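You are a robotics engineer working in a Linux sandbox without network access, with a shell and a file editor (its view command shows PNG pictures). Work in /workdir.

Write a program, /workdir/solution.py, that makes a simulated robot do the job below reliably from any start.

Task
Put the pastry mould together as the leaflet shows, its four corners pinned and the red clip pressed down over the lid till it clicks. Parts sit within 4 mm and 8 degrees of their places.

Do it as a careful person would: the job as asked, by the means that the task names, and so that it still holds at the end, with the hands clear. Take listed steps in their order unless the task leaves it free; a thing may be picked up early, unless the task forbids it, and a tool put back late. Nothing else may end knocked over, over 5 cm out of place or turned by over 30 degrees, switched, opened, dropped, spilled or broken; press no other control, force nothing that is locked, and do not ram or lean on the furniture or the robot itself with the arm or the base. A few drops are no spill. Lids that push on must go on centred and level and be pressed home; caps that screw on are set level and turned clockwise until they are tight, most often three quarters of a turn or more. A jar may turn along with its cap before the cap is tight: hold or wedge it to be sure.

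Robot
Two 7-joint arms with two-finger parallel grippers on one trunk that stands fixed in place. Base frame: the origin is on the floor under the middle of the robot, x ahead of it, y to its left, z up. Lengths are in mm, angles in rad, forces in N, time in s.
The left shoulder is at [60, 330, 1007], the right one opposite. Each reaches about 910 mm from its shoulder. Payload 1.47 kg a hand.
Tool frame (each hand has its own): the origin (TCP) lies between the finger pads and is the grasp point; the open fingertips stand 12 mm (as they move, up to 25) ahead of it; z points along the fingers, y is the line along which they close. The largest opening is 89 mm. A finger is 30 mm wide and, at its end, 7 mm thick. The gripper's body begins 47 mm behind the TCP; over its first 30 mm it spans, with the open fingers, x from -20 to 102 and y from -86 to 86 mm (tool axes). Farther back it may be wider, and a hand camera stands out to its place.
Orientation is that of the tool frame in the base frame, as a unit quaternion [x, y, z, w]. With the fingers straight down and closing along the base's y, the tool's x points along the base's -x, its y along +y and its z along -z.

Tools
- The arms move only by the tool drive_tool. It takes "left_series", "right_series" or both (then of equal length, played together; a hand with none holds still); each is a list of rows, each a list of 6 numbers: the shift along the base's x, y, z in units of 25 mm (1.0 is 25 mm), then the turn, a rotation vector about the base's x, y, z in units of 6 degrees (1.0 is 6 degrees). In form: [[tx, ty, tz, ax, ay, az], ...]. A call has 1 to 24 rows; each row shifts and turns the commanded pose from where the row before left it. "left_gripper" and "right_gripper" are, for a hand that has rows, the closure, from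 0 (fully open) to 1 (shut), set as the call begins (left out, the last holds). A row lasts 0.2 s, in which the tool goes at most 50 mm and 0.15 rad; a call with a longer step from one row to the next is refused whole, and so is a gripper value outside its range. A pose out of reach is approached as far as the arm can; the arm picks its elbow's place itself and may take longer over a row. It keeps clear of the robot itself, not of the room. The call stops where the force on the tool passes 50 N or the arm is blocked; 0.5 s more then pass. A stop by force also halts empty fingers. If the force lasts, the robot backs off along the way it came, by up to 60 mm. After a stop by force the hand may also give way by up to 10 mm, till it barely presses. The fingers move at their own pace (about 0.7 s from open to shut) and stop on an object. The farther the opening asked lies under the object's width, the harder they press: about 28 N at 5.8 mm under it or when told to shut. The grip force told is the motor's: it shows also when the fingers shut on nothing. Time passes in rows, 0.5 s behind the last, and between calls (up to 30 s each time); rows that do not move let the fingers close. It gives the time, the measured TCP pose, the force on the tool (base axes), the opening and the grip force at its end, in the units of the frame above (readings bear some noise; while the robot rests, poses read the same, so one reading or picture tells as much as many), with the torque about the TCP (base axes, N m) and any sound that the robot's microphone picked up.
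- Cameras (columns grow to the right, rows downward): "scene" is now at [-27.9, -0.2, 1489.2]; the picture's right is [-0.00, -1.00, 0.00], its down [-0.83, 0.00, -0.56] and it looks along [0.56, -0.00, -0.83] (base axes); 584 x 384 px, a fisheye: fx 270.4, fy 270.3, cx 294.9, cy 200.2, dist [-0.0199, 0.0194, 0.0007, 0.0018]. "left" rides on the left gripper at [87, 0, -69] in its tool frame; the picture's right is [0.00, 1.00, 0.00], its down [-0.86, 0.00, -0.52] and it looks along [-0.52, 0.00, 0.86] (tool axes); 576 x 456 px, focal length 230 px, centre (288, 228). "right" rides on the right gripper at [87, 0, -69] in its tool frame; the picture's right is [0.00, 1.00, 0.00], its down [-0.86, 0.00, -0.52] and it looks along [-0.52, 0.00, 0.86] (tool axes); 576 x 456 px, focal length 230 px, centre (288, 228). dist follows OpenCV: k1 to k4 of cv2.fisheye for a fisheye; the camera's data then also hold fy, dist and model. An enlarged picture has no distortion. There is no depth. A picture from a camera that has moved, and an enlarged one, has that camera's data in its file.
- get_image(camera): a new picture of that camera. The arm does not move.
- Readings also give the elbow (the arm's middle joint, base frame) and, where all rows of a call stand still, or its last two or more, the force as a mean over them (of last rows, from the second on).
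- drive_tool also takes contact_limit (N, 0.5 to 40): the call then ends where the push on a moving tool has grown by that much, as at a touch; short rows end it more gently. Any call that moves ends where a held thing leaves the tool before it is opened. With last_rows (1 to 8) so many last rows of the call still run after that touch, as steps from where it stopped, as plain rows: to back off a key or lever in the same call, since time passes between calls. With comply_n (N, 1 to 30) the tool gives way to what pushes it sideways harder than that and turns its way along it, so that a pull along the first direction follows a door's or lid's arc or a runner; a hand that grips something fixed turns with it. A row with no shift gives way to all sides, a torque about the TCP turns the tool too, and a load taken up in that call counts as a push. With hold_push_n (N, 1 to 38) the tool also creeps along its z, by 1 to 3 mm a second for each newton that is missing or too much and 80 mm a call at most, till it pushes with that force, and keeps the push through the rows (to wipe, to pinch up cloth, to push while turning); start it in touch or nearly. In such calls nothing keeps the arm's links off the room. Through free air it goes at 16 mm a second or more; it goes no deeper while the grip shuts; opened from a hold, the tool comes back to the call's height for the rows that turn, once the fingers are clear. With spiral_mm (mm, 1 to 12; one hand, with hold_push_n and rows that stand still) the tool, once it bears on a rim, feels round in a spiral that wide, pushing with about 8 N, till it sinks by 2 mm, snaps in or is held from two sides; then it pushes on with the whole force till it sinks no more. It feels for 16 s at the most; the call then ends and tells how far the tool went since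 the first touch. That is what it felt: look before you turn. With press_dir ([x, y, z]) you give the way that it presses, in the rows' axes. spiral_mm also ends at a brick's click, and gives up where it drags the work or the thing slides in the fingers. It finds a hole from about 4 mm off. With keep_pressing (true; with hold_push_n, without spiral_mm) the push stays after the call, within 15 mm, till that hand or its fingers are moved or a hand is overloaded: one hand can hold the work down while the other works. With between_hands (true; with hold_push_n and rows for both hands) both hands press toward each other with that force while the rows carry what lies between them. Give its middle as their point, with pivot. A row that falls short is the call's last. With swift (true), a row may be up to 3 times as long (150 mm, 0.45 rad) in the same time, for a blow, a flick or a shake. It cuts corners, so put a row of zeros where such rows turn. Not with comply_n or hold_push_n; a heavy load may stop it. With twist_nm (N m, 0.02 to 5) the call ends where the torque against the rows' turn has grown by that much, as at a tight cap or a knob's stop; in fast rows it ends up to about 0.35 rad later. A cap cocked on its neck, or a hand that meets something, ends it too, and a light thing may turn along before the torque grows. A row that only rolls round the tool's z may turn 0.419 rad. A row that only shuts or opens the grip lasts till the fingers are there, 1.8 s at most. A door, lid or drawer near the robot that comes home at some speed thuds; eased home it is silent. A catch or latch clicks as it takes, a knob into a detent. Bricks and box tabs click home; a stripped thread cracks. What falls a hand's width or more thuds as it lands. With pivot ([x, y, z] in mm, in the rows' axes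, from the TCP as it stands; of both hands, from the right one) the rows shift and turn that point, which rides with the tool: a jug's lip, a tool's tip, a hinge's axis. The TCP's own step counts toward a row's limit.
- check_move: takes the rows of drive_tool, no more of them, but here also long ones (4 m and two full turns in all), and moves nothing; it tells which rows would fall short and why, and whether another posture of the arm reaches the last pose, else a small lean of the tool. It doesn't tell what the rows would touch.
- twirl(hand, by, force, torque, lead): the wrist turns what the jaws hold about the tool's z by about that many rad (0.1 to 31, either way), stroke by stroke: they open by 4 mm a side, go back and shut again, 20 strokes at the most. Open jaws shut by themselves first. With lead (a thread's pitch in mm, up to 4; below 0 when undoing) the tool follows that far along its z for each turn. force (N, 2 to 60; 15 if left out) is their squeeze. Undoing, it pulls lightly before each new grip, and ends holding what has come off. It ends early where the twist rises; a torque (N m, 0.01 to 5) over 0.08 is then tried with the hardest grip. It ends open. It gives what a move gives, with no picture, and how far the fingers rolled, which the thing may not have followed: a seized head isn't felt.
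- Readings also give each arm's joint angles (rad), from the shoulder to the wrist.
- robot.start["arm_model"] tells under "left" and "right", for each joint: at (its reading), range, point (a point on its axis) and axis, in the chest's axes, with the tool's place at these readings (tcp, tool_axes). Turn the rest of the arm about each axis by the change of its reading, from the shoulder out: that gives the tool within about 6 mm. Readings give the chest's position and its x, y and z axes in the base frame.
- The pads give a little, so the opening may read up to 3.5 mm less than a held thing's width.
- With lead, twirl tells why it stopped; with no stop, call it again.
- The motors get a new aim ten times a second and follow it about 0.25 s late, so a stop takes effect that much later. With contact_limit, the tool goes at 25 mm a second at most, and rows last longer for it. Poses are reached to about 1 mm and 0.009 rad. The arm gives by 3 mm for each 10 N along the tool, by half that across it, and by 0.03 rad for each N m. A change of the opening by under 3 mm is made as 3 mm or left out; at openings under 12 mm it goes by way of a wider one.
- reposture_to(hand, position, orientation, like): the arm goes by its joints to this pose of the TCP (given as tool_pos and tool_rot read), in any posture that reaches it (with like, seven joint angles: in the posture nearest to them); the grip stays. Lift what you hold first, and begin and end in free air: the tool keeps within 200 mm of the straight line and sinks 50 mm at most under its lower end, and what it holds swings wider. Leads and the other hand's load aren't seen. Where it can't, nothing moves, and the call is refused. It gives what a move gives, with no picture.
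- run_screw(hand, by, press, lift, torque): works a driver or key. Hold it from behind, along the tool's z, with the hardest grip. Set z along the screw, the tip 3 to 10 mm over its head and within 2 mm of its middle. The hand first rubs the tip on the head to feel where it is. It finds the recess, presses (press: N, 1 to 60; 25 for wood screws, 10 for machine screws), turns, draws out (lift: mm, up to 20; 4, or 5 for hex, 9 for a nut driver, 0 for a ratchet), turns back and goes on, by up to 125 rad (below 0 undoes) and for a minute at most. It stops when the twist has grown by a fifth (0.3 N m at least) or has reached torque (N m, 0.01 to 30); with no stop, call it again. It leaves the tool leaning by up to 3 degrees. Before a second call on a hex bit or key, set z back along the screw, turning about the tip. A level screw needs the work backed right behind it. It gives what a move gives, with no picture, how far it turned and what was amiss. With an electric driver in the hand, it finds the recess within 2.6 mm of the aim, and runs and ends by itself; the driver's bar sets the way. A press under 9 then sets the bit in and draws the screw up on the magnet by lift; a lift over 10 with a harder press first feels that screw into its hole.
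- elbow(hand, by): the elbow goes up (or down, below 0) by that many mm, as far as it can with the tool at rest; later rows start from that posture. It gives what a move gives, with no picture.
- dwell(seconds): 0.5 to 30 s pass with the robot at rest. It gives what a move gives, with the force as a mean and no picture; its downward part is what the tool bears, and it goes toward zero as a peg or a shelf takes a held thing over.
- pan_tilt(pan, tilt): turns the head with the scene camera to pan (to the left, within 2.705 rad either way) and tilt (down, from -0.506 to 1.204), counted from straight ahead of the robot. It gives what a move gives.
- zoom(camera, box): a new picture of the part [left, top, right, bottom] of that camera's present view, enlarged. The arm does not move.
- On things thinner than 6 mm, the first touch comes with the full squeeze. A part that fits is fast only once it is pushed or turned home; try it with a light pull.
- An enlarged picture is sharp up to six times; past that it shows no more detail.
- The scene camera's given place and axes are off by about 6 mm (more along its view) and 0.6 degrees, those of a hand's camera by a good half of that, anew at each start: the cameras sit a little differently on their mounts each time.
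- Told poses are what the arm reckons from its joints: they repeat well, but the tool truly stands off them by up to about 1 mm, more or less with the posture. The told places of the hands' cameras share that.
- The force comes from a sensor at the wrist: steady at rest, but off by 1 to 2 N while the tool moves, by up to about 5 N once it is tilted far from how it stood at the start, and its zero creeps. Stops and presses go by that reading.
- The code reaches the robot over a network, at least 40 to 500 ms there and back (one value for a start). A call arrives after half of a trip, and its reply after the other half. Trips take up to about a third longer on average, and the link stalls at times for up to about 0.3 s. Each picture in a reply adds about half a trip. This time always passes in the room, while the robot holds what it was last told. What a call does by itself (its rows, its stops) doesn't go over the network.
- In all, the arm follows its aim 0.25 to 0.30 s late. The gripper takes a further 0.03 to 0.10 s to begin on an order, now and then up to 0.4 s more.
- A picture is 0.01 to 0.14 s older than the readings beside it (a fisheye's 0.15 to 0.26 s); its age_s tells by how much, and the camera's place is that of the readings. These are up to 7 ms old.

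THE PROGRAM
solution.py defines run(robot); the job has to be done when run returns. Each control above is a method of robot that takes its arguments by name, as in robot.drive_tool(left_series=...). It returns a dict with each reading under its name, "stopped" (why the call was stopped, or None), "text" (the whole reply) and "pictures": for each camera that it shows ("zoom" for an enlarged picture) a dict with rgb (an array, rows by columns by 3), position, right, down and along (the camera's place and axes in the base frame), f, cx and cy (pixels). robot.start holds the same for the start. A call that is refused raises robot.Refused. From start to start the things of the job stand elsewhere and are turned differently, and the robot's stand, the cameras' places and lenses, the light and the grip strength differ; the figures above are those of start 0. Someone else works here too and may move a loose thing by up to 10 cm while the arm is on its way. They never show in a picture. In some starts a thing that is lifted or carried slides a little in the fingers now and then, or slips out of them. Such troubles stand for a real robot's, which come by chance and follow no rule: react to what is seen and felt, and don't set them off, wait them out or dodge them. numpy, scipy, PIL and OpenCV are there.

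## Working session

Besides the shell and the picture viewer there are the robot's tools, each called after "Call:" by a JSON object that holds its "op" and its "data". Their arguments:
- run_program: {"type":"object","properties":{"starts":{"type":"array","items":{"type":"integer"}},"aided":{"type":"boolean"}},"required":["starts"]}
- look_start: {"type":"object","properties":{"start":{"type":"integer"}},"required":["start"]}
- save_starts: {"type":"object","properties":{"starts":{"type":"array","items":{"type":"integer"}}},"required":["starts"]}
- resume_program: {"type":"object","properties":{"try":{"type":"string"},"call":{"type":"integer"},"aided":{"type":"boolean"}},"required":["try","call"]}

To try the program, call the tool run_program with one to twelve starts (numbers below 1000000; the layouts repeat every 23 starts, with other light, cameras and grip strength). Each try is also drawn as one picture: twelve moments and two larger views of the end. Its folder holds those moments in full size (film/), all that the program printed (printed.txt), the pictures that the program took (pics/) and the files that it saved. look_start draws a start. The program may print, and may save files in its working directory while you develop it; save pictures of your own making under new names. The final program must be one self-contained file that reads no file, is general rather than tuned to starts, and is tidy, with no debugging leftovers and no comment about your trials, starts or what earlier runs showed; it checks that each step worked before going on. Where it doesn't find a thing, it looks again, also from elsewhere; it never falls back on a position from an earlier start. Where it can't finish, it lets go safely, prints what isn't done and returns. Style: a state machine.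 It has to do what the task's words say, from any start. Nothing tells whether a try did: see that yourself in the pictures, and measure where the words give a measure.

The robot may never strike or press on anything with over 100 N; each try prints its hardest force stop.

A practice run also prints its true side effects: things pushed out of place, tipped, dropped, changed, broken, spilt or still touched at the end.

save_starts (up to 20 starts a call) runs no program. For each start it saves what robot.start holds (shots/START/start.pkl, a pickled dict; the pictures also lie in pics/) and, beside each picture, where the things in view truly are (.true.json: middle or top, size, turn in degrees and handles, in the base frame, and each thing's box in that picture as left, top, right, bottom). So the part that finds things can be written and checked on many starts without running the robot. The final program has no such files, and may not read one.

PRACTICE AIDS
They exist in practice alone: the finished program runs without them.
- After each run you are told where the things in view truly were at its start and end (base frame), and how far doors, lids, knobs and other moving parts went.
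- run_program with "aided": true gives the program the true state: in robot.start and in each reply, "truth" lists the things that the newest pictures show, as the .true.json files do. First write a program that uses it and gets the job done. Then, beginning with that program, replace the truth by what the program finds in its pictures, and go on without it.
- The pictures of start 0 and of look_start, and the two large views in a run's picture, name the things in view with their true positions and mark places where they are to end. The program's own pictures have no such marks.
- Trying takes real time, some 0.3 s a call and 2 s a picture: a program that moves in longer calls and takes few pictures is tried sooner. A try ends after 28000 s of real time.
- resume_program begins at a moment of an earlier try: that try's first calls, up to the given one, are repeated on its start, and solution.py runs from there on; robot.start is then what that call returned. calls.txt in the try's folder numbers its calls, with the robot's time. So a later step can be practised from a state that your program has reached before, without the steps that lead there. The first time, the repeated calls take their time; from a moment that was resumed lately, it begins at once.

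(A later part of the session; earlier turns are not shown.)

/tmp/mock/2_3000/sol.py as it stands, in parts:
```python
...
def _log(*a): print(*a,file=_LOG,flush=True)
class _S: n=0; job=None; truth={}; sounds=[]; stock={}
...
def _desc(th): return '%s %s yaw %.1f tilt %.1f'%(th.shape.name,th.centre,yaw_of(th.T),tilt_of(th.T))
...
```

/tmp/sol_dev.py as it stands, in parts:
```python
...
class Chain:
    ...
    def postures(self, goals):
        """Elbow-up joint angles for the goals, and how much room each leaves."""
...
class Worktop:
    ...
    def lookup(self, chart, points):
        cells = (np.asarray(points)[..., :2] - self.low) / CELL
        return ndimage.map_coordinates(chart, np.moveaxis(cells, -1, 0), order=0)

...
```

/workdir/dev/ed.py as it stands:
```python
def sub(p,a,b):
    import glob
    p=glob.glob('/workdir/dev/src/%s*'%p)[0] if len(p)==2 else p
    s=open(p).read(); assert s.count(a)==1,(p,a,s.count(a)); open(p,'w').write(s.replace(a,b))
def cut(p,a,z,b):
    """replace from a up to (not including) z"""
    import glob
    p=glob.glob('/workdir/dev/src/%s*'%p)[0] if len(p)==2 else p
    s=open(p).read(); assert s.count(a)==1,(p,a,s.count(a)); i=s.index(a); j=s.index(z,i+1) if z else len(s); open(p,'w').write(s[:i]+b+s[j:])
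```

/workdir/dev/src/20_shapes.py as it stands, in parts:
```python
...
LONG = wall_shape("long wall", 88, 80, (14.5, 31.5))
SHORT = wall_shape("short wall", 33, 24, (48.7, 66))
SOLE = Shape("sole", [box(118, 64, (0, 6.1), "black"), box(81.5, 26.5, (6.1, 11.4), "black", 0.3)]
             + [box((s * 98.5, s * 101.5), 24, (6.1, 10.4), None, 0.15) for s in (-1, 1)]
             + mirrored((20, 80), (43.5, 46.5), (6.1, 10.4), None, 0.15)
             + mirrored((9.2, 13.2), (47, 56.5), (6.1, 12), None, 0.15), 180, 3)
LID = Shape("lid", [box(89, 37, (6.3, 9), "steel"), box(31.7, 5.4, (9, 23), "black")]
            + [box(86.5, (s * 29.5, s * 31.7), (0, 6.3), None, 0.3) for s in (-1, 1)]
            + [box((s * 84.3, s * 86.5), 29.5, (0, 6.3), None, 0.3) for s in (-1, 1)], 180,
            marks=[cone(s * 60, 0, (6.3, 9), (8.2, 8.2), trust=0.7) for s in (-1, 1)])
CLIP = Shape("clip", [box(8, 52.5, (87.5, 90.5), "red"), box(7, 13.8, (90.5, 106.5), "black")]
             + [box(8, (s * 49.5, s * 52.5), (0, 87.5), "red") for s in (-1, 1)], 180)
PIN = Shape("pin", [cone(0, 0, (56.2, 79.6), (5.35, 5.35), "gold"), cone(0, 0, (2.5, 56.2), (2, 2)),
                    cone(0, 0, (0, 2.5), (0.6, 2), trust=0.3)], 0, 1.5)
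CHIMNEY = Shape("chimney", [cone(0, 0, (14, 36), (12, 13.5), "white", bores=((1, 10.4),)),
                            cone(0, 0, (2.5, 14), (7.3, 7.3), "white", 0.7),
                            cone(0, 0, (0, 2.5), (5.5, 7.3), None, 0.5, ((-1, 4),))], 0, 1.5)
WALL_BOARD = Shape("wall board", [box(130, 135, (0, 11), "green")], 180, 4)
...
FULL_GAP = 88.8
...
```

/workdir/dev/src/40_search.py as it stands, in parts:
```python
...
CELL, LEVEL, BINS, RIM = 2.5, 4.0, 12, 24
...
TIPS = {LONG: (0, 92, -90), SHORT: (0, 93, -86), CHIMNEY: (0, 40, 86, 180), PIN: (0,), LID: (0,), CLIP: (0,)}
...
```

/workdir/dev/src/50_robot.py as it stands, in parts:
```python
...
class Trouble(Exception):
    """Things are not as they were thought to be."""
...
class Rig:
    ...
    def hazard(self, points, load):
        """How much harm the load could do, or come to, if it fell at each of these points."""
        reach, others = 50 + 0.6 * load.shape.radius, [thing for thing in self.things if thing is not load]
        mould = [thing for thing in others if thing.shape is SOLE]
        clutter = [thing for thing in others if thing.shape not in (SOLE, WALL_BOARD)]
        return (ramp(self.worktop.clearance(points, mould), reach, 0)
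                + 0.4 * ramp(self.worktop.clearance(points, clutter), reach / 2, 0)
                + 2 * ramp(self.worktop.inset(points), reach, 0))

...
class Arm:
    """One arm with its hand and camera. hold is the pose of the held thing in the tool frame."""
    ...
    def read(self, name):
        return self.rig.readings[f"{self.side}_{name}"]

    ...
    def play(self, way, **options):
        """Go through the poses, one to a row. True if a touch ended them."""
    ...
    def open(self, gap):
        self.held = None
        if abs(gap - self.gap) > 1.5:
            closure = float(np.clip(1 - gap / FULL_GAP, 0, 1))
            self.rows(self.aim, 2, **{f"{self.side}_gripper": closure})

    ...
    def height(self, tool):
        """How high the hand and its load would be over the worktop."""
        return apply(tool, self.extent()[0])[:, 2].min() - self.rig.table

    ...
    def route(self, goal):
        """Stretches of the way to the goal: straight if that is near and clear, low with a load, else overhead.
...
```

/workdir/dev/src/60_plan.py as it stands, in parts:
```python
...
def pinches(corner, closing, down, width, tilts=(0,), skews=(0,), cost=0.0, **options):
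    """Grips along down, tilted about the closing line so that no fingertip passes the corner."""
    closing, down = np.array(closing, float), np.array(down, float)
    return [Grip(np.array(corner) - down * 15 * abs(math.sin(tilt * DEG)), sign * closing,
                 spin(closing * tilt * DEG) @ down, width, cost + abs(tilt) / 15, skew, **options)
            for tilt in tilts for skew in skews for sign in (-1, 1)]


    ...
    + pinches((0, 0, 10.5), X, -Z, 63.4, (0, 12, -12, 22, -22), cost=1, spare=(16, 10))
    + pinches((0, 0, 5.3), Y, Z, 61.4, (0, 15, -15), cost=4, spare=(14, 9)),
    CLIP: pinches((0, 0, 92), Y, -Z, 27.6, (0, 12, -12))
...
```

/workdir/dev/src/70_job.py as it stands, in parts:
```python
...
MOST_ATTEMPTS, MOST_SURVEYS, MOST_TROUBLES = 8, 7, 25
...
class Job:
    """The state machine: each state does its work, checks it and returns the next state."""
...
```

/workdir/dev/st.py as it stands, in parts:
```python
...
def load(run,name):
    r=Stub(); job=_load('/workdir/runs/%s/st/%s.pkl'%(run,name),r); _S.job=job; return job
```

```bash
cd /workdir; export OMP_NUM_THREADS=1; (timeout 500 python3 dev/det.py 0 1 4 6 > /tmp/det.out 2>&1 &) ; timeout 560 python3 dev/mock.py 1 1; python3 dev/sum.py m1_1 1 | cut -c1-170; cat /tmp/det.out
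```

```text
##### 1_1
    == survey #4
#29  plan sole [643 42 746 ] 90 tilt 0 left w 53 gap 66 feel True lean 0 0 0.1s
    == set_down #44 sole
#79  plan long wall [696 184 775] -179 tilt 0 left w 3 gap 25 lean 0 0 0.3s
    #98 long wall   misfit [-0.1  0.   0.1] 0.0 OK m 0.7
#102  plan long wall [851 431 748] 104 tilt 92 left w 3 gap 15 skew 18 feel True lean 16 7 0.5s
    == hand_over #116 long wall
    #139 long wall   misfit [0.1 0.1 0.1] 0.2 OK m 0.7
#143  plan short wall [539 302 787 ] -113 tilt 0 left w 3 gap 25 lean 0 0 0.3s
    #167 short wall   misfit [0.  0.1 0.1] 0.0 OK m 0.7
#171  plan short wall [679 419 787] -115 tilt 0 left w 3 gap 25 lean 0 0 0.2s
    #193 short wall   misfit [0.1 0.1 0.1] 0.1 OK m 0.7
#197  plan pin [ 668 -150 791] -0 tilt 0 right w 11 gap 31 lean 0 0 0.3s
    #219 pin   misfit [0.1 0.  0.1] 0.0 OK m 0.8
#223  plan pin [ 668 -195 791] -0 tilt 0 right w 11 gap 31 lean 0 0 0.3s
    #244 pin   misfit [0.  0.1 0. ] 0.0 OK m 0.8
#248  plan pin [ 669 -240 791] -0 tilt 0 right w 11 gap 31 lean 0 0 0.2s
    #269 pin   misfit [ 0.  -0.1  0.2] 0.0 OK m 0.8
#273  plan pin [ 668 -286 791] -0 tilt 0 right w 11 gap 31 lean 0 0 0.2s
    #294 pin   misfit [-0.   0.1 -0. ] 0.2 OK m 0.8
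#298  plan lid [ 752 -248 763] 90 tilt 0 right w 10 gap 32 lean 0 0 0.1s
    #318 lid   misfit [ 0.1 -0.1  0.3] 0.1 OK m 0.5
#322  plan clip [ 608 -333 805] 90 tilt 0 right w 27 gap 49 lean 0 0 0.1s
    == press #341 clip
    #345 clip   misfit [ 0.1 -0.1  0.1] 0.0 OK m 0.7
#349  plan chimney [ 576 -234 770 ] 0 tilt 0 right w 26 gap 46 lean 0 0 0.2s
    #368 chimney   misfit [0.1 0.  0. ] 0.0 OK m 0.7
#372  plan chimney [ 615 -388 758 ] -0 tilt 0 right w 26 gap 46 lean 0 0 0.1s
    #392 chimney   misfit [-0.1  0.   0.2] 0.0 OK m 0.7
  final long wall [0.  0.  0.2] 0.1
  final long wall [-0.   0.   0.1] 0.0
  final short wall [0.  0.2 0.1] 0.3
  final short wall [-0.   0.2  0.2] 0.1
  final pin [0.1 0.1 0.2] 0.1
  final pin [-0.1  0.   0.2] 0.2
  final pin [-0.  -0.3  0.3] 0.2
  final pin [ 0.1 -0.5  0.3] 0.3
  final lid [ 0.  -0.   0.5] 0.0
  final clip [ 0.  -0.   0.3] 0.0
  final chimney [-0.1  0.   0.4] 0.0
  final chimney [0.1 0.  0.3] 0.0
  >> The mould is put together. MOCK seated 12/12 calls 405 138s
0 True 16 so.57 li.52 wa.59 li.72 cl.51 lo.56 lo.56 sh.52 sh.53 pi.61 pi.59 pi.58 pi.60 ch.64 ch.58 leaf [ 857. -233.] -85 17s
1 True 16 so.64 li.55 wa.72 li.75 cl.53 lo.53 lo.57 sh.62 sh.58 pi.54 pi.52 pi.53 pi.51 ch.66 ch.61 leaf [ 856. -161.] -88 17s
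4 True 16 so.62 li.45 wa.74 li.68 cl.47 lo.68 lo.64 sh.64 sh.49 pi.51 pi.51 pi.49 pi.47 ch.63 ch.50 leaf [812. -42.] -91 18s
6 True 16 so.61 li.54 wa.60 li.73 cl.53 lo.67 lo.51 sh.63 sh.60 pi.56 pi.54 pi.52 pi.50 ch.64 ch.58 leaf [ 777. -136.] -93 18ssol.py:1008: RuntimeWarning: overflow encountered in multiply
  return self.lookup(cv2.distanceTransform(free, cv2.DIST_L2, 5) * CELL, points)
```

```bash
cd /workdir; cat > dev/drop.py <<'EOF'
# ---- dev only: forced drops; start//1000: 0 none, 1 sole+walls, 2 pins, 3 lid/clip/chimneys without pins
import re as _re
_START=int(_re.findall(r'\d+',_os.getcwd())[-1]); _MODE=_START//1000; _RND=np.random.default_rng(_START)
_QUOTA={0:{},1:{SOLE:2,LONG:1,SHORT:2},2:{PIN:2},3:{LID:3,CLIP:2,CHIMNEY:1}}[_MODE]; _DROPS={}
if _MODE: MOST_ATTEMPTS,MOST_SURVEYS,MOST_TROUBLES=9,9,40
_follow=Arm.follow
def follow(self,route):
    job=_S.job; long=[k for k,(w,q) in enumerate(route) if len(w)>3]
    key=self.held and (self.held.shape,id(job.place))
    if self.held and len(route)>1: _log('  route',[(len(w),q is not None) for w,q in route],'h %.0f'%max(self.height(T) for w,_ in route for T in w))
    if not self.held or not long or _DROPS.get(key,0)>=_QUOTA.get(self.held.shape,0) or _RND.random()<.15:
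        _follow(self,route)
        if self.held and long: _log('  posture off %.2f'%np.abs(self.q-self.chain.postures([self.T])[0][0]).max())
        return
    _DROPS[key]=_DROPS.get(key,0)+1; k=long[0]; _follow(self,route[:k]); part=self.held; way=route[k][0]
    u=_RND.integers(1,len(way)); self.play(way[:u]); w=self.width; _log('  ** forced drop %d/%d'%(u,len(way)),_desc(part)); self.held=None; self.rig.things.remove(part)
    try: self.play(way[u:u+2],**{self.side+'_gripper':float(max(0,1-(w+14)/FULL_GAP))})
    except Trouble: pass
    raise Trouble(f"the {part.shape.name} slipped (forced)")
Arm.follow=follow
_steps=leaflet_steps
def leaflet_steps(sole):
    keep={0:TIPS,1:(LONG,SHORT),2:(LONG,SHORT,PIN),3:(LONG,SHORT,LID,CLIP,CHIMNEY)}[_MODE]
    return [p for p in _steps(sole) if p.shape in keep]
_choose=Job.choose
def choose(self):
    return self.give_up if self.rig.readings['clock']>1700 else _choose(self)
Job.choose=choose
EOF
cat > /tmp/e.py <<'EOF'
exec(open('/workdir/dev/ed.py').read())
sub('40',"return self.lookup(cv2.distanceTransform(free, cv2.DIST_L2, 5) * CELL, points)","return self.lookup(np.minimum(cv2.distanceTransform(free, cv2.DIST_L2, 5), 400) * CELL, points)\n")
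sub('50',"""        clutter = [thing for thing in others if thing.shape not in (SOLE, WALL_BOARD)]
""","""        clutter = [thing for thing in others if thing.shape is not WALL_BOARD or load.shape is SOLE]
""")
sub('60',"pinches((0, 0, 5.3), Y, Z, 61.4,","pinches((0, 0, 5.3), Y, Z, 63.6,")
EOF
python3 /tmp/e.py; python3 -c "import mujoco; print(mujoco.__version__)"; cat dev/st.py; cat dev/build.py
DROP=1 timeout 500 python3 dev/mock.py 1 1003; python3 dev/sum.py m1_1003 0 | cut -c1-170
```

```text
3.10.0
# exec me: loads the sources and gives load(run, file) -> job with a stub robot
import sys,os,glob,pickle
os.makedirs('/tmp/st',exist_ok=True); os.chdir('/tmp/st')
src=''.join(open(p).read() for p in sorted(glob.glob('/workdir/dev/src/*.py')))+open('/workdir/dev/hook.py').read()
open('sol.py','w').write(src); exec(compile(src,'sol.py','exec')); _SAVE=[]
class Stub:
    class Refused(Exception): pass
def load(run,name):
    r=Stub(); job=_load('/workdir/runs/%s/st/%s.pkl'%(run,name),r); _S.job=job; return job
import glob,sys
parts=sorted(glob.glob('/workdir/dev/src/*.py'))
src=''.join(open(p).read() for p in parts)
for e in sys.argv[1:]: src+='\n\n'+open(e).read()
open('/workdir/solution.py','w').write(src.rstrip()+'\n')
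compile(src,'solution.py','exec')
print(len(src.splitlines()),'lines')
##### 1_1003
#29  plan sole [643 42 746 ] 90 tilt 0 left w 53 gap 66 feel True lean 0 0 0.1s
== set_down #44 sole   ** forced drop 6/11 sole [516.1  30.1 771.9] yaw -89.9 tilt 0.0
== set_down #44 sole   ** DROPPED sole [516.1  30.2 774. ] yaw 90.1 tilt 0.0
  >>
    File "/workdir/dev/mock.py", line 77, in free
      s.drop(th,15)
      ~~~~~~^^^^^^^
    File "/workdir/dev/mock.py", line 55, in drop
      tips=TIPS[th.shape]+FALLEN.get(th.shape,()); tip=87 if th.shape is PIN else rnd.choice([t for t in tips if t!=40])
           ~~~~^^^^^^^^^^
  KeyError: <__main__.Shape object at 0x7f16cd96a210>
  MOCK seated 0/12 calls 46 22s
```

```bash
cd /workdir; python3 dev/build.py dev/hook.py dev/drop.py; rm -rf backup/src_023; cp -r dev/src backup/src_023; free -m | head -2; df -h /workdir | tail -1
```

```text
2432 lines
               total        used        free      shared  buff/cache   available
Mem:            3984         357        3390          13         477        3627
/dev/vda        252G  8.1G   74G  10% /
```

Call:
{"op": "run_program", "data": {"starts": [47,38,1002,1003,1005,1007,3000,3004], "aided": true}}

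```text
start 47: the program ran to its end; ended at 930 s after 494 calls; force stops 0; side effects: none; picture: runs/023_start47/film.png
truly, at the start (base frame, mm): mould sole middle [640.0, 45.0, 746.0], turned -90.0 degrees; long mould wall middle [848.0, 433.0, 747.0], turned 105.0 degrees; short mould wall middle [537.0, 305.0, 787.0], turned -113.0 degrees; long mould wall middle [693.0, 186.0, 775.0], turned -179.0 degrees; short mould wall middle [677.0, 421.0, 787.0], turned -116.0 degrees; corner pin middle [665.0, -147.0, 792.0], turned -90.0 degrees; corner pin middle [665.0, -192.0, 792.0], turned -90.0 degrees; corner pin middle [665.0, -237.0, 792.0], turned -90.0 degrees; corner pin middle [665.0, -282.0, 792.0], turned -90.0 degrees; mould lid middle [748.0, -245.0, 763.0], turned -90.0 degrees; pastry chimney middle [611.0, -385.0, 758.0], turned 162.0 degrees; pastry chimney middle [573.0, -231.0, 770.0], turned -124.0 degrees; lid clip middle [605.0, -330.0, 805.0], turned -90.0 degrees; mould lid board middle [660.0, -245.0, 762.0], turned -90.0 degrees; mould wall board middle [660.0, 335.0, 746.0], turned -90.0 degrees
truly, at the end (base frame, mm): mould sole middle [379.0, 42.0, 746.0], turned -90.0 degrees; long mould wall middle [340.0, 43.0, 782.0], turned 90.0 degrees; short mould wall middle [378.0, -50.0, 782.0], turned -180.0 degrees; long mould wall middle [416.0, 41.0, 782.0], turned -90.0 degrees; short mould wall middle [378.0, 135.0, 782.0], turned -1.0 degrees; corner pin middle [420.0, -55.0, 797.0], turned 135.0 degrees; corner pin middle [419.0, 138.0, 797.0], turned 90.0 degrees; corner pin middle [336.0, -54.0, 797.0], turned -124.0 degrees; corner pin middle [336.0, 141.0, 797.0], turned 135.0 degrees;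 mould lid middle [379.0, 44.0, 823.0], turned -90.0 degrees; pastry chimney middle [379.0, 105.0, 824.0], turned -17.0 degrees; pastry chimney middle [378.0, -15.0, 824.0], turned 48.0 degrees; lid clip middle [379.0, 42.0, 800.0], turned 90.0 degrees
Looking again: the right hand did not close rightly on the long wall.
Looking again: the long wall slipped out of the left hand.
The mould is put together.

start 38: the program ran to its end; ended at 794 s after 421 calls; force stops 0; side effects: none; picture: runs/023_start38/film.png
truly, at the start (base frame, mm): mould sole middle [590.0, 45.0, 746.0], turned -90.0 degrees; long mould wall middle [755.0, 338.0, 787.0], turned -90.0 degrees; short mould wall middle [549.0, 315.0, 787.0], turned 113.0 degrees; long mould wall middle [700.0, 388.0, 787.0], turned 92.0 degrees; short mould wall middle [538.0, 423.0, 787.0], turned 11.0 degrees; corner pin middle [615.0, -147.0, 792.0], turned -90.0 degrees; corner pin middle [615.0, -192.0, 792.0], turned -90.0 degrees; corner pin middle [615.0, -237.0, 792.0], turned -90.0 degrees; corner pin middle [615.0, -282.0, 792.0], turned -90.0 degrees; mould lid middle [698.0, -245.0, 763.0], turned -90.0 degrees; pastry chimney middle [569.0, -386.0, 758.0], turned 97.0 degrees; pastry chimney middle [566.0, -265.0, 770.0], turned 121.0 degrees; lid clip middle [555.0, -330.0, 805.0], turned -90.0 degrees; mould wall board middle [622.0, 331.0, 746.0], turned -85.0 degrees; mould lid board middle [610.0, -245.0, 762.0], turned -90.0 degrees
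truly, at the end (base frame, mm): mould sole middle [380.0, 40.0, 746.0], turned -90.0 degrees; long mould wall middle [343.0, 39.0, 782.0], turned 90.0 degrees; short mould wall middle [381.0, 132.0, 782.0], turned 0.0 degrees; long mould wall middle [418.0, 40.0, 782.0], turned -90.0 degrees; short mould wall middle [381.0, -53.0, 782.0], turned -179.0 degrees; corner pin middle [423.0, 136.0, 797.0], turned -89.0 degrees; corner pin middle [423.0, -56.0, 797.0], turned -88.0 degrees; corner pin middle [339.0, 136.0, 797.0], turned -80.0 degrees; corner pin middle [340.0, -58.0, 797.0], turned -90.0 degrees; mould lid middle [380.0, 40.0, 822.0], turned -90.0 degrees; pastry chimney middle [380.0, -20.0, 824.0], turned 98.0 degrees; pastry chimney middle [381.0, 100.0, 824.0], turned 120.0 degrees; lid clip middle [380.0, 40.0, 800.0], turned 90.0 degrees
The mould is put together.

start 1002: the program ran to its end; ended at 959 s after 521 calls; force stops 0; side effects: none; picture: runs/023_start1002/film.png
truly, at the start (base frame, mm): mould sole middle [599.0, 149.0, 746.0], turned -89.0 degrees; long mould wall middle [733.0, 370.0, 787.0], turned 85.0 degrees; short mould wall middle [573.0, 599.0, 753.0], turned 131.0 degrees; long mould wall middle [624.0, 453.0, 787.0], turned -85.0 degrees; short mould wall middle [809.0, 534.0, 748.0], turned -99.0 degrees; corner pin middle [615.0, -47.0, 792.0], turned -90.0 degrees; corner pin middle [615.0, -92.0, 792.0], turned -90.0 degrees; corner pin middle [615.0, -137.0, 792.0], turned -90.0 degrees; corner pin middle [615.0, -182.0, 792.0], turned -90.0 degrees; mould lid middle [698.0, -145.0, 763.0], turned -90.0 degrees; pastry chimney middle [540.0, -50.0, 770.0], turned -90.0 degrees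; pastry chimney middle [567.0, -176.0, 770.0], turned 126.0 degrees; lid clip middle [555.0, -230.0, 805.0], turned -90.0 degrees; mould lid board middle [610.0, -145.0, 762.0], turned -90.0 degrees; mould wall board middle [631.0, 440.0, 746.0], turned -80.0 degrees
truly, at the end (base frame, mm): mould sole middle [359.0, 42.0, 746.0], turned -90.0 degrees; long mould wall middle [397.0, 42.0, 782.0], turned -90.0 degrees; short mould wall middle [359.0, 135.0, 782.0], turned 0.0 degrees; long mould wall middle [321.0, 41.0, 782.0], turned 90.0 degrees; short mould wall middle [361.0, -51.0, 782.0], turned 180.0 degrees; corner pin middle [615.0, -47.0, 792.0], turned -90.0 degrees; corner pin middle [615.0, -92.0, 792.0], turned -90.0 degrees; corner pin middle [615.0, -137.0, 792.0], turned -90.0 degrees; corner pin middle [615.0, -182.0, 792.0], turned -90.0 degrees; mould lid middle [698.0, -145.0, 763.0], turned -90.0 degrees; pastry chimney middle [540.0, -50.0, 770.0], turned -90.0 degrees; pastry chimney middle [567.0, -176.0, 770.0], turned 126.0 degrees; lid clip middle [555.0, -230.0, 805.0], turned -90.0 degrees
Looking again: the sole slipped (forced).
Looking again: the left hand did not close rightly on the sole.
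Looking again: the long wall slipped (forced).
Looking again: the long wall slipped (forced).
Looking again: the short wall slipped out of the left hand.
Looking again: the short wall slipped (forced).
Looking again: the short wall slipped (forced).
Looking again: the short wall slipped (forced).
Looking again: the short wall slipped (forced).
The mould is put together.

start 1003: the program ran to its end; ended at 1150 s after 617 calls; force stops 0; side effects: none; picture: runs/023_start1003/film.png
truly, at the start (base frame, mm): mould sole middle [590.0, 45.0, 746.0], turned -90.0 degrees; long mould wall middle [711.0, 272.0, 787.0], turned -109.0 degrees; short mould wall middle [518.0, 389.0, 787.0], turned -134.0 degrees; long mould wall middle [630.0, 269.0, 787.0], turned 92.0 degrees; short mould wall middle [596.0, 473.0, 787.0], turned 74.0 degrees; corner pin middle [615.0, -147.0, 792.0], turned -90.0 degrees; corner pin middle [615.0, -192.0, 792.0], turned -90.0 degrees; corner pin middle [615.0, -237.0, 792.0], turned -90.0 degrees; corner pin middle [615.0, -282.0, 792.0], turned -90.0 degrees; mould lid middle [698.0, -245.0, 763.0], turned -90.0 degrees; pastry chimney middle [542.0, -258.0, 770.0], turned 86.0 degrees; pastry chimney middle [573.0, -211.0, 770.0], turned 56.0 degrees; lid clip middle [555.0, -330.0, 805.0], turned -90.0 degrees; mould lid board middle [610.0, -245.0, 762.0], turned -90.0 degrees
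truly, at the end (base frame, mm): mould sole middle [380.0, 39.0, 746.0], turned -90.0 degrees; long mould wall middle [418.0, 39.0, 782.0], turned -90.0 degrees; short mould wall middle [381.0, 132.0, 782.0], turned 1.0 degrees; long mould wall middle [342.0, 38.0, 782.0], turned 90.0 degrees; short mould wall middle [382.0, -54.0, 782.0], turned 180.0 degrees; corner pin middle [617.0, -147.0, 792.0], turned -91.0 degrees; corner pin middle [616.0, -192.0, 792.0], turned -91.0 degrees; corner pin middle [616.0, -237.0, 792.0], turned -91.0 degrees; corner pin middle [616.0, -283.0, 792.0], turned -91.0 degrees; mould lid middle [700.0, -247.0, 763.0], turned -91.0 degrees; pastry chimney middle [544.0, -258.0, 770.0], turned 86.0 degrees; pastry chimney middle [575.0, -212.0, 770.0], turned 55.0 degrees; lid clip middle [556.0, -331.0, 805.0], turned -91.0 degrees
Looking again: the sole slipped (forced).
Looking again: the left hand did not close rightly on the sole.
Looking again: the sole slipped (forced).
Looking again: the long wall slipped (forced).
Looking again: the left hand did not close rightly on the long wall.
Looking again: the long wall slipped (forced).
Looking again: the long wall slipped out of the right hand.
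Looking again: the short wall slipped (forced).
Looking again: the short wall slipped (forced).
Looking again: the short wall slipped (forced).
Looking again: the short wall slipped (forced).
Looking again: the right hand did not close rightly on the short wall.
Looking again: the short wall slipped out of the left hand.
The mould is put together.

start 1005: the program ran to its end; ended at 654 s after 401 calls; force stops 0; side effects: none; picture: runs/023_start1005/film.png
truly, at the start (base frame, mm): mould sole middle [606.0, 77.0, 746.0], turned -87.0 degrees; long mould wall middle [736.0, 260.0, 787.0], turned 97.0 degrees; short mould wall middle [533.0, 348.0, 787.0], turned 116.0 degrees; long mould wall middle [617.0, 369.0, 787.0], turned 88.0 degrees; short mould wall middle [747.0, 427.0, 787.0], turned 91.0 degrees; corner pin middle [615.0, -147.0, 792.0], turned -90.0 degrees; corner pin middle [615.0, -192.0, 792.0], turned -90.0 degrees; corner pin middle [615.0, -237.0, 792.0], turned -90.0 degrees; corner pin middle [615.0, -282.0, 792.0], turned -90.0 degrees; mould lid middle [698.0, -245.0, 763.0], turned -90.0 degrees; pastry chimney middle [729.0, -102.0, 758.0], turned 172.0 degrees; pastry chimney middle [550.0, -276.0, 770.0], turned 19.0 degrees; lid clip middle [555.0, -330.0, 805.0], turned -90.0 degrees; mould lid board middle [610.0, -245.0, 762.0], turned -90.0 degrees; mould wall board middle [614.0, 369.0, 746.0], turned -92.0 degrees
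truly, at the end (base frame, mm): mould sole middle [379.0, 41.0, 746.0], turned -90.0 degrees; long mould wall middle [342.0, 41.0, 782.0], turned 90.0 degrees; short mould wall middle [379.0, -51.0, 782.0], turned 180.0 degrees; long mould wall middle [417.0, 42.0, 782.0], turned -90.0 degrees; short mould wall middle [380.0, 134.0, 782.0], turned 0.0 degrees; corner pin middle [615.0, -147.0, 792.0], turned -90.0 degrees; corner pin middle [615.0, -192.0, 792.0], turned -90.0 degrees; corner pin middle [615.0, -237.0, 792.0], turned -90.0 degrees; corner pin middle [615.0, -282.0, 792.0], turned -90.0 degrees; mould lid middle [698.0, -245.0, 763.0], turned -90.0 degrees; pastry chimney middle [729.0, -102.0, 758.0], turned 172.0 degrees; pastry chimney middle [550.0, -276.0, 770.0], turned 19.0 degrees; lid clip middle [555.0, -330.0, 805.0], turned -90.0 degrees
Looking again: the long wall slipped (forced).
Looking again: the long wall slipped (forced).
Looking again: the short wall slipped (forced).
Looking again: the short wall slipped out of the left hand.
Looking again: the short wall slipped (forced).
Looking again: the short wall slipped out of the left hand.
Looking again: the short wall slipped (forced).
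Looking again: the short wall slipped (forced).
The mould is put together.

start 1007: the program ran to its end; ended at 577 s after 346 calls; force stops 0; side effects: none; picture: runs/023_start1007/film.png
truly, at the start (base frame, mm): mould sole middle [602.0, 197.0, 746.0], turned -91.0 degrees; long mould wall middle [746.0, 513.0, 787.0], turned -71.0 degrees; short mould wall middle [629.0, 595.0, 787.0], turned 133.0 degrees; long mould wall middle [665.0, 393.0, 787.0], turned -99.0 degrees; short mould wall middle [527.0, 546.0, 787.0], turned -67.0 degrees; corner pin middle [615.0, 3.0, 792.0], turned -90.0 degrees; corner pin middle [615.0, -42.0, 792.0], turned -90.0 degrees; corner pin middle [615.0, -87.0, 792.0], turned -90.0 degrees; corner pin middle [615.0, -132.0, 792.0], turned -90.0 degrees; mould lid middle [698.0, -95.0, 763.0], turned -90.0 degrees; pastry chimney middle [540.0, 0.0, 770.0], turned -90.0 degrees; pastry chimney middle [567.0, -65.0, 770.0], turned -21.0 degrees; lid clip middle [555.0, -180.0, 805.0], turned -90.0 degrees; mould lid board middle [610.0, -95.0, 762.0], turned -90.0 degrees; mould wall board middle [623.0, 476.0, 746.0], turned -86.0 degrees
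truly, at the end (base frame, mm): mould sole middle [359.0, 42.0, 746.0], turned -90.0 degrees; long mould wall middle [322.0, 42.0, 782.0], turned 90.0 degrees; short mould wall middle [359.0, 135.0, 782.0], turned 0.0 degrees; long mould wall middle [397.0, 42.0, 782.0], turned -90.0 degrees; short mould wall middle [359.0, -50.0, 782.0], turned -180.0 degrees; corner pin middle [615.0, 3.0, 792.0], turned -90.0 degrees; corner pin middle [615.0, -42.0, 792.0], turned -90.0 degrees; corner pin middle [615.0, -87.0, 792.0], turned -90.0 degrees; corner pin middle [615.0, -132.0, 792.0], turned -90.0 degrees; mould lid middle [698.0, -95.0, 763.0], turned -90.0 degrees; pastry chimney middle [540.0, 0.0, 770.0], turned -90.0 degrees; pastry chimney middle [567.0, -65.0, 770.0], turned -21.0 degrees; lid clip middle [555.0, -180.0, 805.0], turned -90.0 degrees
Looking again: the sole slipped (forced).
Looking again: the sole slipped out of the left hand.
Looking again: the long wall slipped (forced).
Looking again: the long wall slipped (forced).
Looking again: the short wall slipped (forced).
The mould is put together.

start 3000: the program ran to its end; ended at 1782 s after 895 calls; force stops 0; side effects: none; picture: runs/023_start3000/film.png
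truly, at the start (base frame, mm): mould sole middle [602.0, 161.0, 746.0], turned -89.0 degrees; long mould wall middle [503.0, 565.0, 787.0], turned 47.0 degrees; short mould wall middle [620.0, 348.0, 787.0], turned -91.0 degrees; long mould wall middle [469.0, 403.0, 787.0], turned -9.0 degrees; short mould wall middle [636.0, 554.0, 787.0], turned -105.0 degrees; corner pin middle [615.0, -47.0, 792.0], turned -90.0 degrees; corner pin middle [615.0, -92.0, 792.0], turned -90.0 degrees; corner pin middle [615.0, -137.0, 792.0], turned -90.0 degrees; corner pin middle [615.0, -182.0, 792.0], turned -90.0 degrees; mould lid middle [698.0, -145.0, 763.0], turned -90.0 degrees; pastry chimney middle [518.0, -172.0, 770.0], turned 157.0 degrees; pastry chimney middle [663.0, -292.0, 758.0], turned 95.0 degrees; lid clip middle [555.0, -230.0, 805.0], turned -90.0 degrees; mould lid board middle [610.0, -145.0, 762.0], turned -90.0 degrees; mould wall board middle [588.0, 439.0, 746.0], turned -91.0 degrees
truly, at the end (base frame, mm): mould sole middle [362.0, 46.0, 746.0], turned -88.0 degrees; long mould wall middle [324.0, 44.0, 782.0], turned 92.0 degrees; short mould wall middle [363.0, -47.0, 782.0], turned -177.0 degrees; long mould wall middle [399.0, 46.0, 782.0], turned -88.0 degrees; short mould wall middle [357.0, 163.0, 750.0], turned 2.0 degrees; corner pin middle [498.0, 58.0, 746.0], turned -1.0 degrees; corner pin middle [615.0, -89.0, 792.0], turned -88.0 degrees; corner pin middle [615.0, -137.0, 792.0], turned -90.0 degrees; corner pin middle [615.0, -182.0, 792.0], turned -90.0 degrees; mould lid middle [361.0, 51.0, 822.0], turned 92.0 degrees; pastry chimney middle [410.0, -221.0, 758.0], turned 58.0 degrees; pastry chimney middle [358.0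, 115.0, 828.0], turned -14.0 degrees; lid clip middle [362.0, 73.0, 798.0], turned -89.0 degrees
Looking again: the lid slipped (forced).
Looking again: the lid slipped (forced).
Looking again: the lid slipped (forced).
Looking again: the lid slipped (forced).
Looking again: the long wall is not where it was.
Looking again: the long wall met something over its place.
Looking again: the clip slipped (forced).
Looking again: the clip slipped (forced).
Looking again: the chimney slipped (forced).
Looking again: the chimney slipped (forced).
Looking again: the long wall has left its place.
Looking again: the chimney is not where it was.
Not done: short wall, lid, clip, chimney, chimney

start 3004: the program ran to its end; ended at 1733 s after 918 calls; force stops 0; side effects: none; picture: runs/023_start3004/film.png
truly, at the start (base frame, mm): mould sole middle [590.0, 45.0, 746.0], turned -90.0 degrees; long mould wall middle [711.0, 272.0, 787.0], turned -109.0 degrees; short mould wall middle [518.0, 389.0, 787.0], turned -134.0 degrees; long mould wall middle [630.0, 269.0, 787.0], turned 92.0 degrees; short mould wall middle [596.0, 473.0, 787.0], turned 74.0 degrees; corner pin middle [615.0, -147.0, 792.0], turned -90.0 degrees; corner pin middle [615.0, -192.0, 792.0], turned -90.0 degrees; corner pin middle [615.0, -237.0, 792.0], turned -90.0 degrees; corner pin middle [615.0, -282.0, 792.0], turned -90.0 degrees; mould lid middle [698.0, -245.0, 763.0], turned -90.0 degrees; pastry chimney middle [542.0, -258.0, 770.0], turned 86.0 degrees; pastry chimney middle [573.0, -211.0, 770.0], turned 56.0 degrees; lid clip middle [555.0, -330.0, 805.0], turned -90.0 degrees; mould lid board middle [610.0, -245.0, 762.0], turned -90.0 degrees; mould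 leaflet middle [901.0, -166.0, 873.0], turned -86.0 degrees; mould wall board middle [599.0, 345.0, 746.0], turned -100.0 degrees
truly, at the end (base frame, mm): mould sole middle [381.0, 39.0, 746.0], turned -90.0 degrees; long mould wall middle [343.0, 39.0, 782.0], turned 90.0 degrees; short mould wall middle [379.0, 132.0, 782.0], turned -1.0 degrees; long mould wall middle [419.0, 40.0, 782.0], turned -90.0 degrees; short mould wall middle [382.0, -53.0, 782.0], turned -180.0 degrees; corner pin middle [615.0, -147.0, 792.0], turned -90.0 degrees; corner pin middle [613.0, -191.0, 792.0], turned -88.0 degrees; corner pin middle [615.0, -237.0, 792.0], turned -90.0 degrees; corner pin middle [615.0, -282.0, 792.0], turned -90.0 degrees; mould lid middle [381.0, 39.0, 822.0], turned -90.0 degrees; pastry chimney middle [381.0, 100.0, 824.0], turned -94.0 degrees; pastry chimney middle [440.0, -266.0, 752.0], turned -40.0 degrees; lid clip middle [381.0, 39.0, 800.0], turned -90.0 degrees
Looking again: the lid slipped (forced).
Looking again: reposture_to was refused: it found no way there; nothing moved.
Looking again: the right hand did not close rightly on the lid.
Looking again: the left hand did not close rightly on the lid.
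Looking again: the lid slipped (forced).
Looking again: the lid slipped (forced).
Looking again: the clip slipped (forced).
Looking again: the clip slipped (forced).
Looking again: the chimney slipped (forced).
Looking again: the lid is stuck.
Looking again: the lid slipped (forced).
Looking again: the clip is not where it was.
Looking again: the right hand did not close rightly on the chimney.
Looking again: the chimney slipped (forced).
Looking again: no hand can take the chimney.
Not done: chimney
```

```bash
cd /workdir; python3 dev/sum.py 023_start47 0 | cut -c1-200; python3 dev/sum.py 023_start100 0 | cut -c1-190; grep -h "posture off" runs/023*/log.txt | awk '{print $3}' | sort -n | tail -3
```

```text
##### 023_start47
#29  plan sole [639 44 746 ] 89 tilt 0 left w 53 gap 66 feel True lean 0 0 0.2s
#107  plan long wall [846 432 748] 104 tilt 92 left w 3 gap 15 skew 18 feel True lean 16 7 0.5s
== hand_over #121 long wall !! TROUBLE the right hand did not close rightly on the long wall
== put_away #135 long wall !! TROUBLE the long wall slipped out of the left hand
== put_away #135 long wall !! TROUBLE the long wall slipped out of the left hand
#150  plan long wall [575 -49 747] -19 tilt 92 left w 3 gap 15 feel True lean 2 4 1.0s
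  >> The mould is put together.
##### 023_start1002
#30  plan sole [598 148 746 ] 90 tilt 0 left w 53 gap 66 feel True lean 0 0 0.2s
== set_down #45 sole   ** forced drop 7/9 sole [412.1  64.9 791.8] yaw -90.0 tilt 0.3
== set_down #45 sole !! TROUBLE the sole slipped (forced)
#58  plan sole [413 65 745] 90 tilt 0 left w 53 gap 66 feel True lean 0 0 0.1s
== grasp #67 sole !! TROUBLE the left hand did not close rightly on the sole
#86  plan sole [408 64 745] 90 tilt 0 left w 53 gap 66 feel True lean 0 0 0.1s
== insert #144 long wall   ** forced drop 7/18 long wall [571.1 253.1 859.6] yaw -87.1 tilt 0.4
== insert #144 long wall !! TROUBLE the long wall slipped (forced)
#182  plan long wall [621 225 756] -89 tilt 90 left w 3 gap 15 feel True lean 3 4 0.9s
== hand_over #197 long wall   ** forced drop 33/44 long wall [574.9 131.1 895.4] yaw 143.8 tilt 76.8
== hand_over #197 long wall !! TROUBLE the long wall slipped (forced)
#210  plan long wall [599 112 749] 144 tilt 90 left w 3 gap 15 feel True lean 0 4 1.0s
== grasp #268 short wall !! TROUBLE the short wall slipped out of the left hand
== hand_over #299 short wall   ** forced drop 12/35 short wall [496.1 501.5 848.7] yaw 80.7 tilt 109.7
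== hand_over #299 short wall !! TROUBLE the short wall slipped (forced)
== hand_over #326 short wall   ** forced drop 10/12 short wall [369.3 345.5 858. ] yaw 10.5 tilt 62.8
== hand_over #326 short wall !! TROUBLE the short wall slipped (forced)
== insert #424 short wall   ** forced drop 8/60 short wall [531.9  78.9 864.2] yaw -157.3 tilt 47.9
== insert #424 short wall !! TROUBLE the short wall slipped (forced)
== hand_over #451 short wall   ** forced drop 9/19 short wall [559.1  39.6 848.3] yaw -127.4 tilt 71.5
== hand_over #451 short wall !! TROUBLE the short wall slipped (forced)
  >> The mould is put together.
##### 023_start1003
#30  plan sole [589 45 746 ] 89 tilt 0 left w 53 gap 66 feel True lean 0 0 0.1s
== set_down #45 sole   ** forced drop 5/9 sole [473.1  42.5 773.4] yaw 90.4 tilt 0.1
== set_down #45 sole !! TROUBLE the sole slipped (forced)
#58  plan sole [473 42 745] 90 tilt 0 left w 53 gap 66 feel True lean 0 0 0.1s
== grasp #67 sole !! TROUBLE the left hand did not close rightly on the sole
  lost sole [473.1  42.3 745.7] yaw 90.5 tilt 0.0
#86  plan sole [532 26 745] 90 tilt 0 left w 53 gap 66 feel True lean 0 0 0.1s
== set_down #101 sole   ** forced drop 2/7 sole [488.6  30.8 773.1] yaw -89.4 tilt 0.1
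== set_down #101 sole !! TROUBLE the sole slipped (forced)
#113  plan sole [487 31 745] 90 tilt 0 left w 53 gap 66 feel True lean 0 0 0.1s
== insert #171 long wall   ** forced drop 24/31 long wall [464.   91.4 859.4] yaw -48.3 tilt 0.1
== insert #171 long wall !! TROUBLE the long wall slipped (forced)
#211  plan long wall [520 118 748] -51 tilt 105 left w 3 gap 15 feel True lean 16 4 1.1s
== grasp #219 long wall !! TROUBLE the left hand did not close rightly on the long wall
#239  plan long wall [520 118 749] -51 tilt 90 left w 3 gap 15 feel True lean 0 4 1.1s
== hand_over #254 long wall   ** forced drop 27/36 long wall [564.7  30.  886.1] yaw 140.6 tilt 69.5
== hand_over #254 long wall !! TROUBLE the long wall slipped (forced)
#268  plan long wall [586 25 749] 148 tilt 90 left w 3 gap 15 feel True lean 0 4 1.0s
== insert #297 long wall !! TROUBLE the long wall slipped out of the right hand
== insert #343 short wall   ** forced drop 23/36 short wall [428.3 227.4 859.8] yaw -47.9 tilt 0.2
== insert #343 short wall !! TROUBLE the short wall slipped (forced)
== insert #364 short wall   ** forced drop 8/14 short wall [455.1 291.4 859.2] yaw 31.9 tilt 0.0
== insert #364 short wall !! TROUBLE the short wall slipped (forced)
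#428  plan short wall [455 239 755] 59 tilt 89 left w 3 gap 15 feel True lean 0 4 1.0s
== hand_over #445 short wall   ** forced drop 47/52 short wall [573.1  29.3 857.4] yaw -57.9 tilt 53.6
== hand_over #445 short wall !! TROUBLE the short wall slipped (forced)
== insert #487 short wall   ** forced drop 7/32 short wall [536.5 -13.7 864.7] yaw -19.6 tilt 65.9
== insert #487 short wall !! TROUBLE the short wall slipped (forced)
== hand_over #515 short wall !! TROUBLE the right hand did not close rightly on the short wall
== put_away #530 short wall !! TROUBLE the short wall slipped out of the left hand
== put_away #530 short wall !! TROUBLE the short wall slipped out of the left hand
  >> The mould is put together.
##### 023_start1005
#30  plan sole [605 76 746 ] 92 tilt 0 left w 53 gap 66 feel True lean 0 0 0.2s
== insert #89 long wall   ** forced drop 14/28 long wall [516.9 203.8 859.1] yaw -1.4 tilt 0.1
== insert #89 long wall !! TROUBLE the long wall slipped (forced)
== insert #134 long wall   ** forced drop 5/17 long wall [641.6 152.1 860.1] yaw 95.3 tilt 0.5
== insert #134 long wall !! TROUBLE the long wall slipped (forced)
== insert #179 short wall   ** forced drop 2/17 short wall [508.3 326.7 859.6] yaw 102.0 tilt 0.6
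== insert #179 short wall !! TROUBLE the short wall slipped (forced)
== grasp #196 short wall !! TROUBLE the short wall slipped out of the left hand
== insert #222 short wall   ** forced drop 18/19 short wall [384.4 166.2 859.7] yaw 4.2 tilt 0.4
== insert #222 short wall !! TROUBLE the short wall slipped (forced)
== hand_over #276 short wall !! TROUBLE the short wall slipped out of the left hand
== hand_over #305 short wall   ** forced drop 15/21 short wall [588.8  39.5 851.4] yaw -43.4 tilt 59.1
== hand_over #305 short wall !! TROUBLE the short wall slipped (forced)
== hand_over #332 short wall   ** forced drop 8/11 short wall [579.7  10.8 853.4] yaw -58.1 tilt 60.2
== hand_over #332 short wall !! TROUBLE the short wall slipped (forced)
  >> The mould is put together.
##### 023_start1007
#30  plan long wall [664 392 787 ] -98 tilt 0 left w 3 gap 25 lean 0 0 aside True 0.8s
#60  plan sole [602 196 746 ] 88 tilt 0 left w 53 gap 66 feel True lean 0 0 0.2s
== set_down #74 sole   ** forced drop 6/10 sole [456.7 102.3 823.8] yaw 89.9 tilt 0.6
== set_down #74 sole !! TROUBLE the sole slipped (forced)
#86  plan sole [457 101 746] 89 tilt 0 left w 53 gap 66 feel True lean 0 0 0.1s
== set_down #101 sole !! TROUBLE the sole slipped out of the left hand
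#115  plan sole [362 38 746] 89 tilt 0 left w 53 gap 66 feel True lean 0 0 0.1s
== insert #174 long wall   ** forced drop 17/27 long wall [579.6 120.3 860.1] yaw -23.2 tilt 0.1
== insert #174 long wall !! TROUBLE the long wall slipped (forced)
== insert #217 long wall   ** forced drop 5/46 long wall [709.2 449.4 860.2] yaw -53.2 tilt 0.9
== insert #217 long wall !! TROUBLE the long wall slipped (forced)
== insert #298 short wall   ** forced drop 16/18 short wall [373.6 195.6 860.4] yaw 14.7 tilt 0.1
== insert #298 short wall !! TROUBLE the short wall slipped (forced)
  >> The mould is put together.
0.55
0.56
0.56
```

```bash
cd /workdir; cat dev/lg.sh; bash dev/lg.sh 023_start47 116 142 | cut -c1-190; echo; bash dev/lg.sh 023_start1003 63 75 | cut -c1-190
```

```text
#!/bin/bash
# lg.sh run from to
python3 - "$@" <<'P'
import sys,re,glob
d=sorted(glob.glob('/workdir/runs/'+sys.argv[1]+'*'))[0]; a,b=int(sys.argv[2]),int(sys.argv[3]); n=0
for l in open(d+'/log.txt'):
    m=re.search(r'#(\d+)',l)
    if m: n=int(m.group(1))
    if a<=n<=b:
        l=re.sub(r'wob.*','',l.rstrip()); l=l.replace("{'contact_limit': ",'L').replace('drive ','').replace(', ',' ')
        print(re.sub(' +',' ',l)[:230])
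P
 #116 208s l n1 [795.8 420.0 814.5] F [0.0 0.1 -1.2] gap 14.0
 #117 211s l n8 L5.0} [806.2 422.3 778.1] F [0.1 0.0 -0.3] gap 14.0
 #118 213s l n11 L5.0} [806.9 422.4 774.3] F [0.2 0.3 -0.1] gap 14.0 TOUCH
 #119 214s l n1 [807.0 422.3 775.3] F [0.1 0.2 -0.3] gap 14.0
 #120 215s l n2 [806.3 422.2 775.2] F [-0.1 0.1 -0.2] gap 2.8
 #121 217s l n9 L8} [806.5 421.6 820.4] F [0.2 0.5 -1.1] gap 2.8
== carry #121 long wall
== hand_over #121 long wall
 route [(1 False) (47 False) (1 False)] h 109
 #122 224s l n24 [702.8 223.0 885.7] F [0.0 0.2 -1.7] gap 2.8
 #123 229s l n23 [613.7 37.9 838.0] F [-0.1 0.3 -1.3] gap 2.8
 posture off 0.14
 gauge #125 d [ 0.4 -0.2 1.1] [ 0.1 0.8 -0.1] m 0.25 
 #126 232s r n2 [250.4 -640.5 1050.0] F [0.4 0.3 -0.4] gap 24.8
 #127 235s repos r n0 [573.4 -73.0 915.8] F [0.0 0.1 -0.6] gap 24.8
 gauge #128 d [ 0.1 -0.5 1.1] [ 0.4 -0.9 -0.3] m 0.25 
 #129 237s r n1 [578.1 -59.9 902.0] F [-0.2 0.2 -0.7] gap 24.8
 #130 240s r n9 L5.0} [588.7 -32.7 870.1] F [-0.5 -2.1 0.2] gap 25.2
 #131 242s r n5 L5.0} [590.2 -29.1 867.3] F [0.1 0.4 -0.6] gap 24.8 TOUCH
 #132 244s r n2 [588.9 -27.2 868.3] F [0.0 0.5 -0.5] gap 0.0
 #133 245s r n2 [588.9 -27.4 868.1] F [0.0 0.6 -0.4] gap 10.8
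!! TROUBLE the right hand did not close rightly on the long wall
== recover #133 long wall
 #134 246s r n2 [589.0 -27.4 868.1] F [0.1 0.5 -0.5] gap 14.0
 #135 249s r n6 [572.2 -73.3 918.3] F [0.2 0.3 -0.5] gap 14.0
== put_away #135 long wall
 #136 253s l n17 L4} [615.7 43.2 862.0] F [0.0 0.4 -0.5] gap 0.0
!! TROUBLE the long wall slipped out of the left hand
!! TROUBLE the long wall slipped out of the left hand
== recover #136 long wall
 #137 254s l n2 [615.7 43.2 861.9] F [0.0 0.6 -0.5] gap 14.0
 #138 256s l n6 [633.0 89.8 910.9] F [0.1 0.3 -0.6] gap 14.0
== seek #138 long wall
 #139 261s repos l n0 [249.7 640.0 1049.7] F [0.2 0.0 -0.5] gap 14.0
 #140 264s repos r n0 [251.3 -640.0 1050.0] F [0.0 0.2 -0.5] gap 14.0
 #141 266s r n1 [248.7 -640.1 1050.2] F [0.2 0.4 -0.5] gap 14.0

 #63 126s l n2 [462.8 25.9 893.9] F [0.4 -0.2 -0.3] gap 65.9
 #64 130s repos l n0 [473.5 42.7 864.7] F [0.0 -0.3 -0.2] gap 65.9
 #65 131s l n1 [473.0 43.1 840.1] F [0.3 -0.2 -0.1] gap 65.9
 confirm sole [473.1 42.3 745.7] yaw 90.5 tilt 0.0 moved 0.5 0.0 0.72 True
== grasp #67 sole
 #68 133s l n1 [473.2 42.2 815.2] F [0.3 -0.3 -0.1] gap 65.9
 #69 135s l n8 L5.0} [473.2 41.9 777.0] F [0.3 -0.3 -0.1] gap 65.9
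 #70 138s l n11 L5.0} [473.5 41.7 771.6] F [-0.5 0.0 1.6] gap 65.9 TOUCH
 #71 138s l n1 [473.2 42.1 773.8] F [0.3 0.0 -0.4] gap 65.9
 #72 140s l n2 [474.1 42.3 776.2] F [0.8 0.9 3.1] gap 0.0
 #73 141s l n2 [473.6 41.9 776.3] F [-0.4 0.6 3.7] gap 11.2
!! TROUBLE the left hand did not close rightly on the sole
== recover #73 sole
 #74 143s l n2 [473.3 41.4 777.0] F [-0.8 0.3 2.2] gap 13.6
 #75 145s l n6 [472.5 42.4 844.7] F [0.3 -0.3 -0.6] gap 13.6
== seek #75 sole
```

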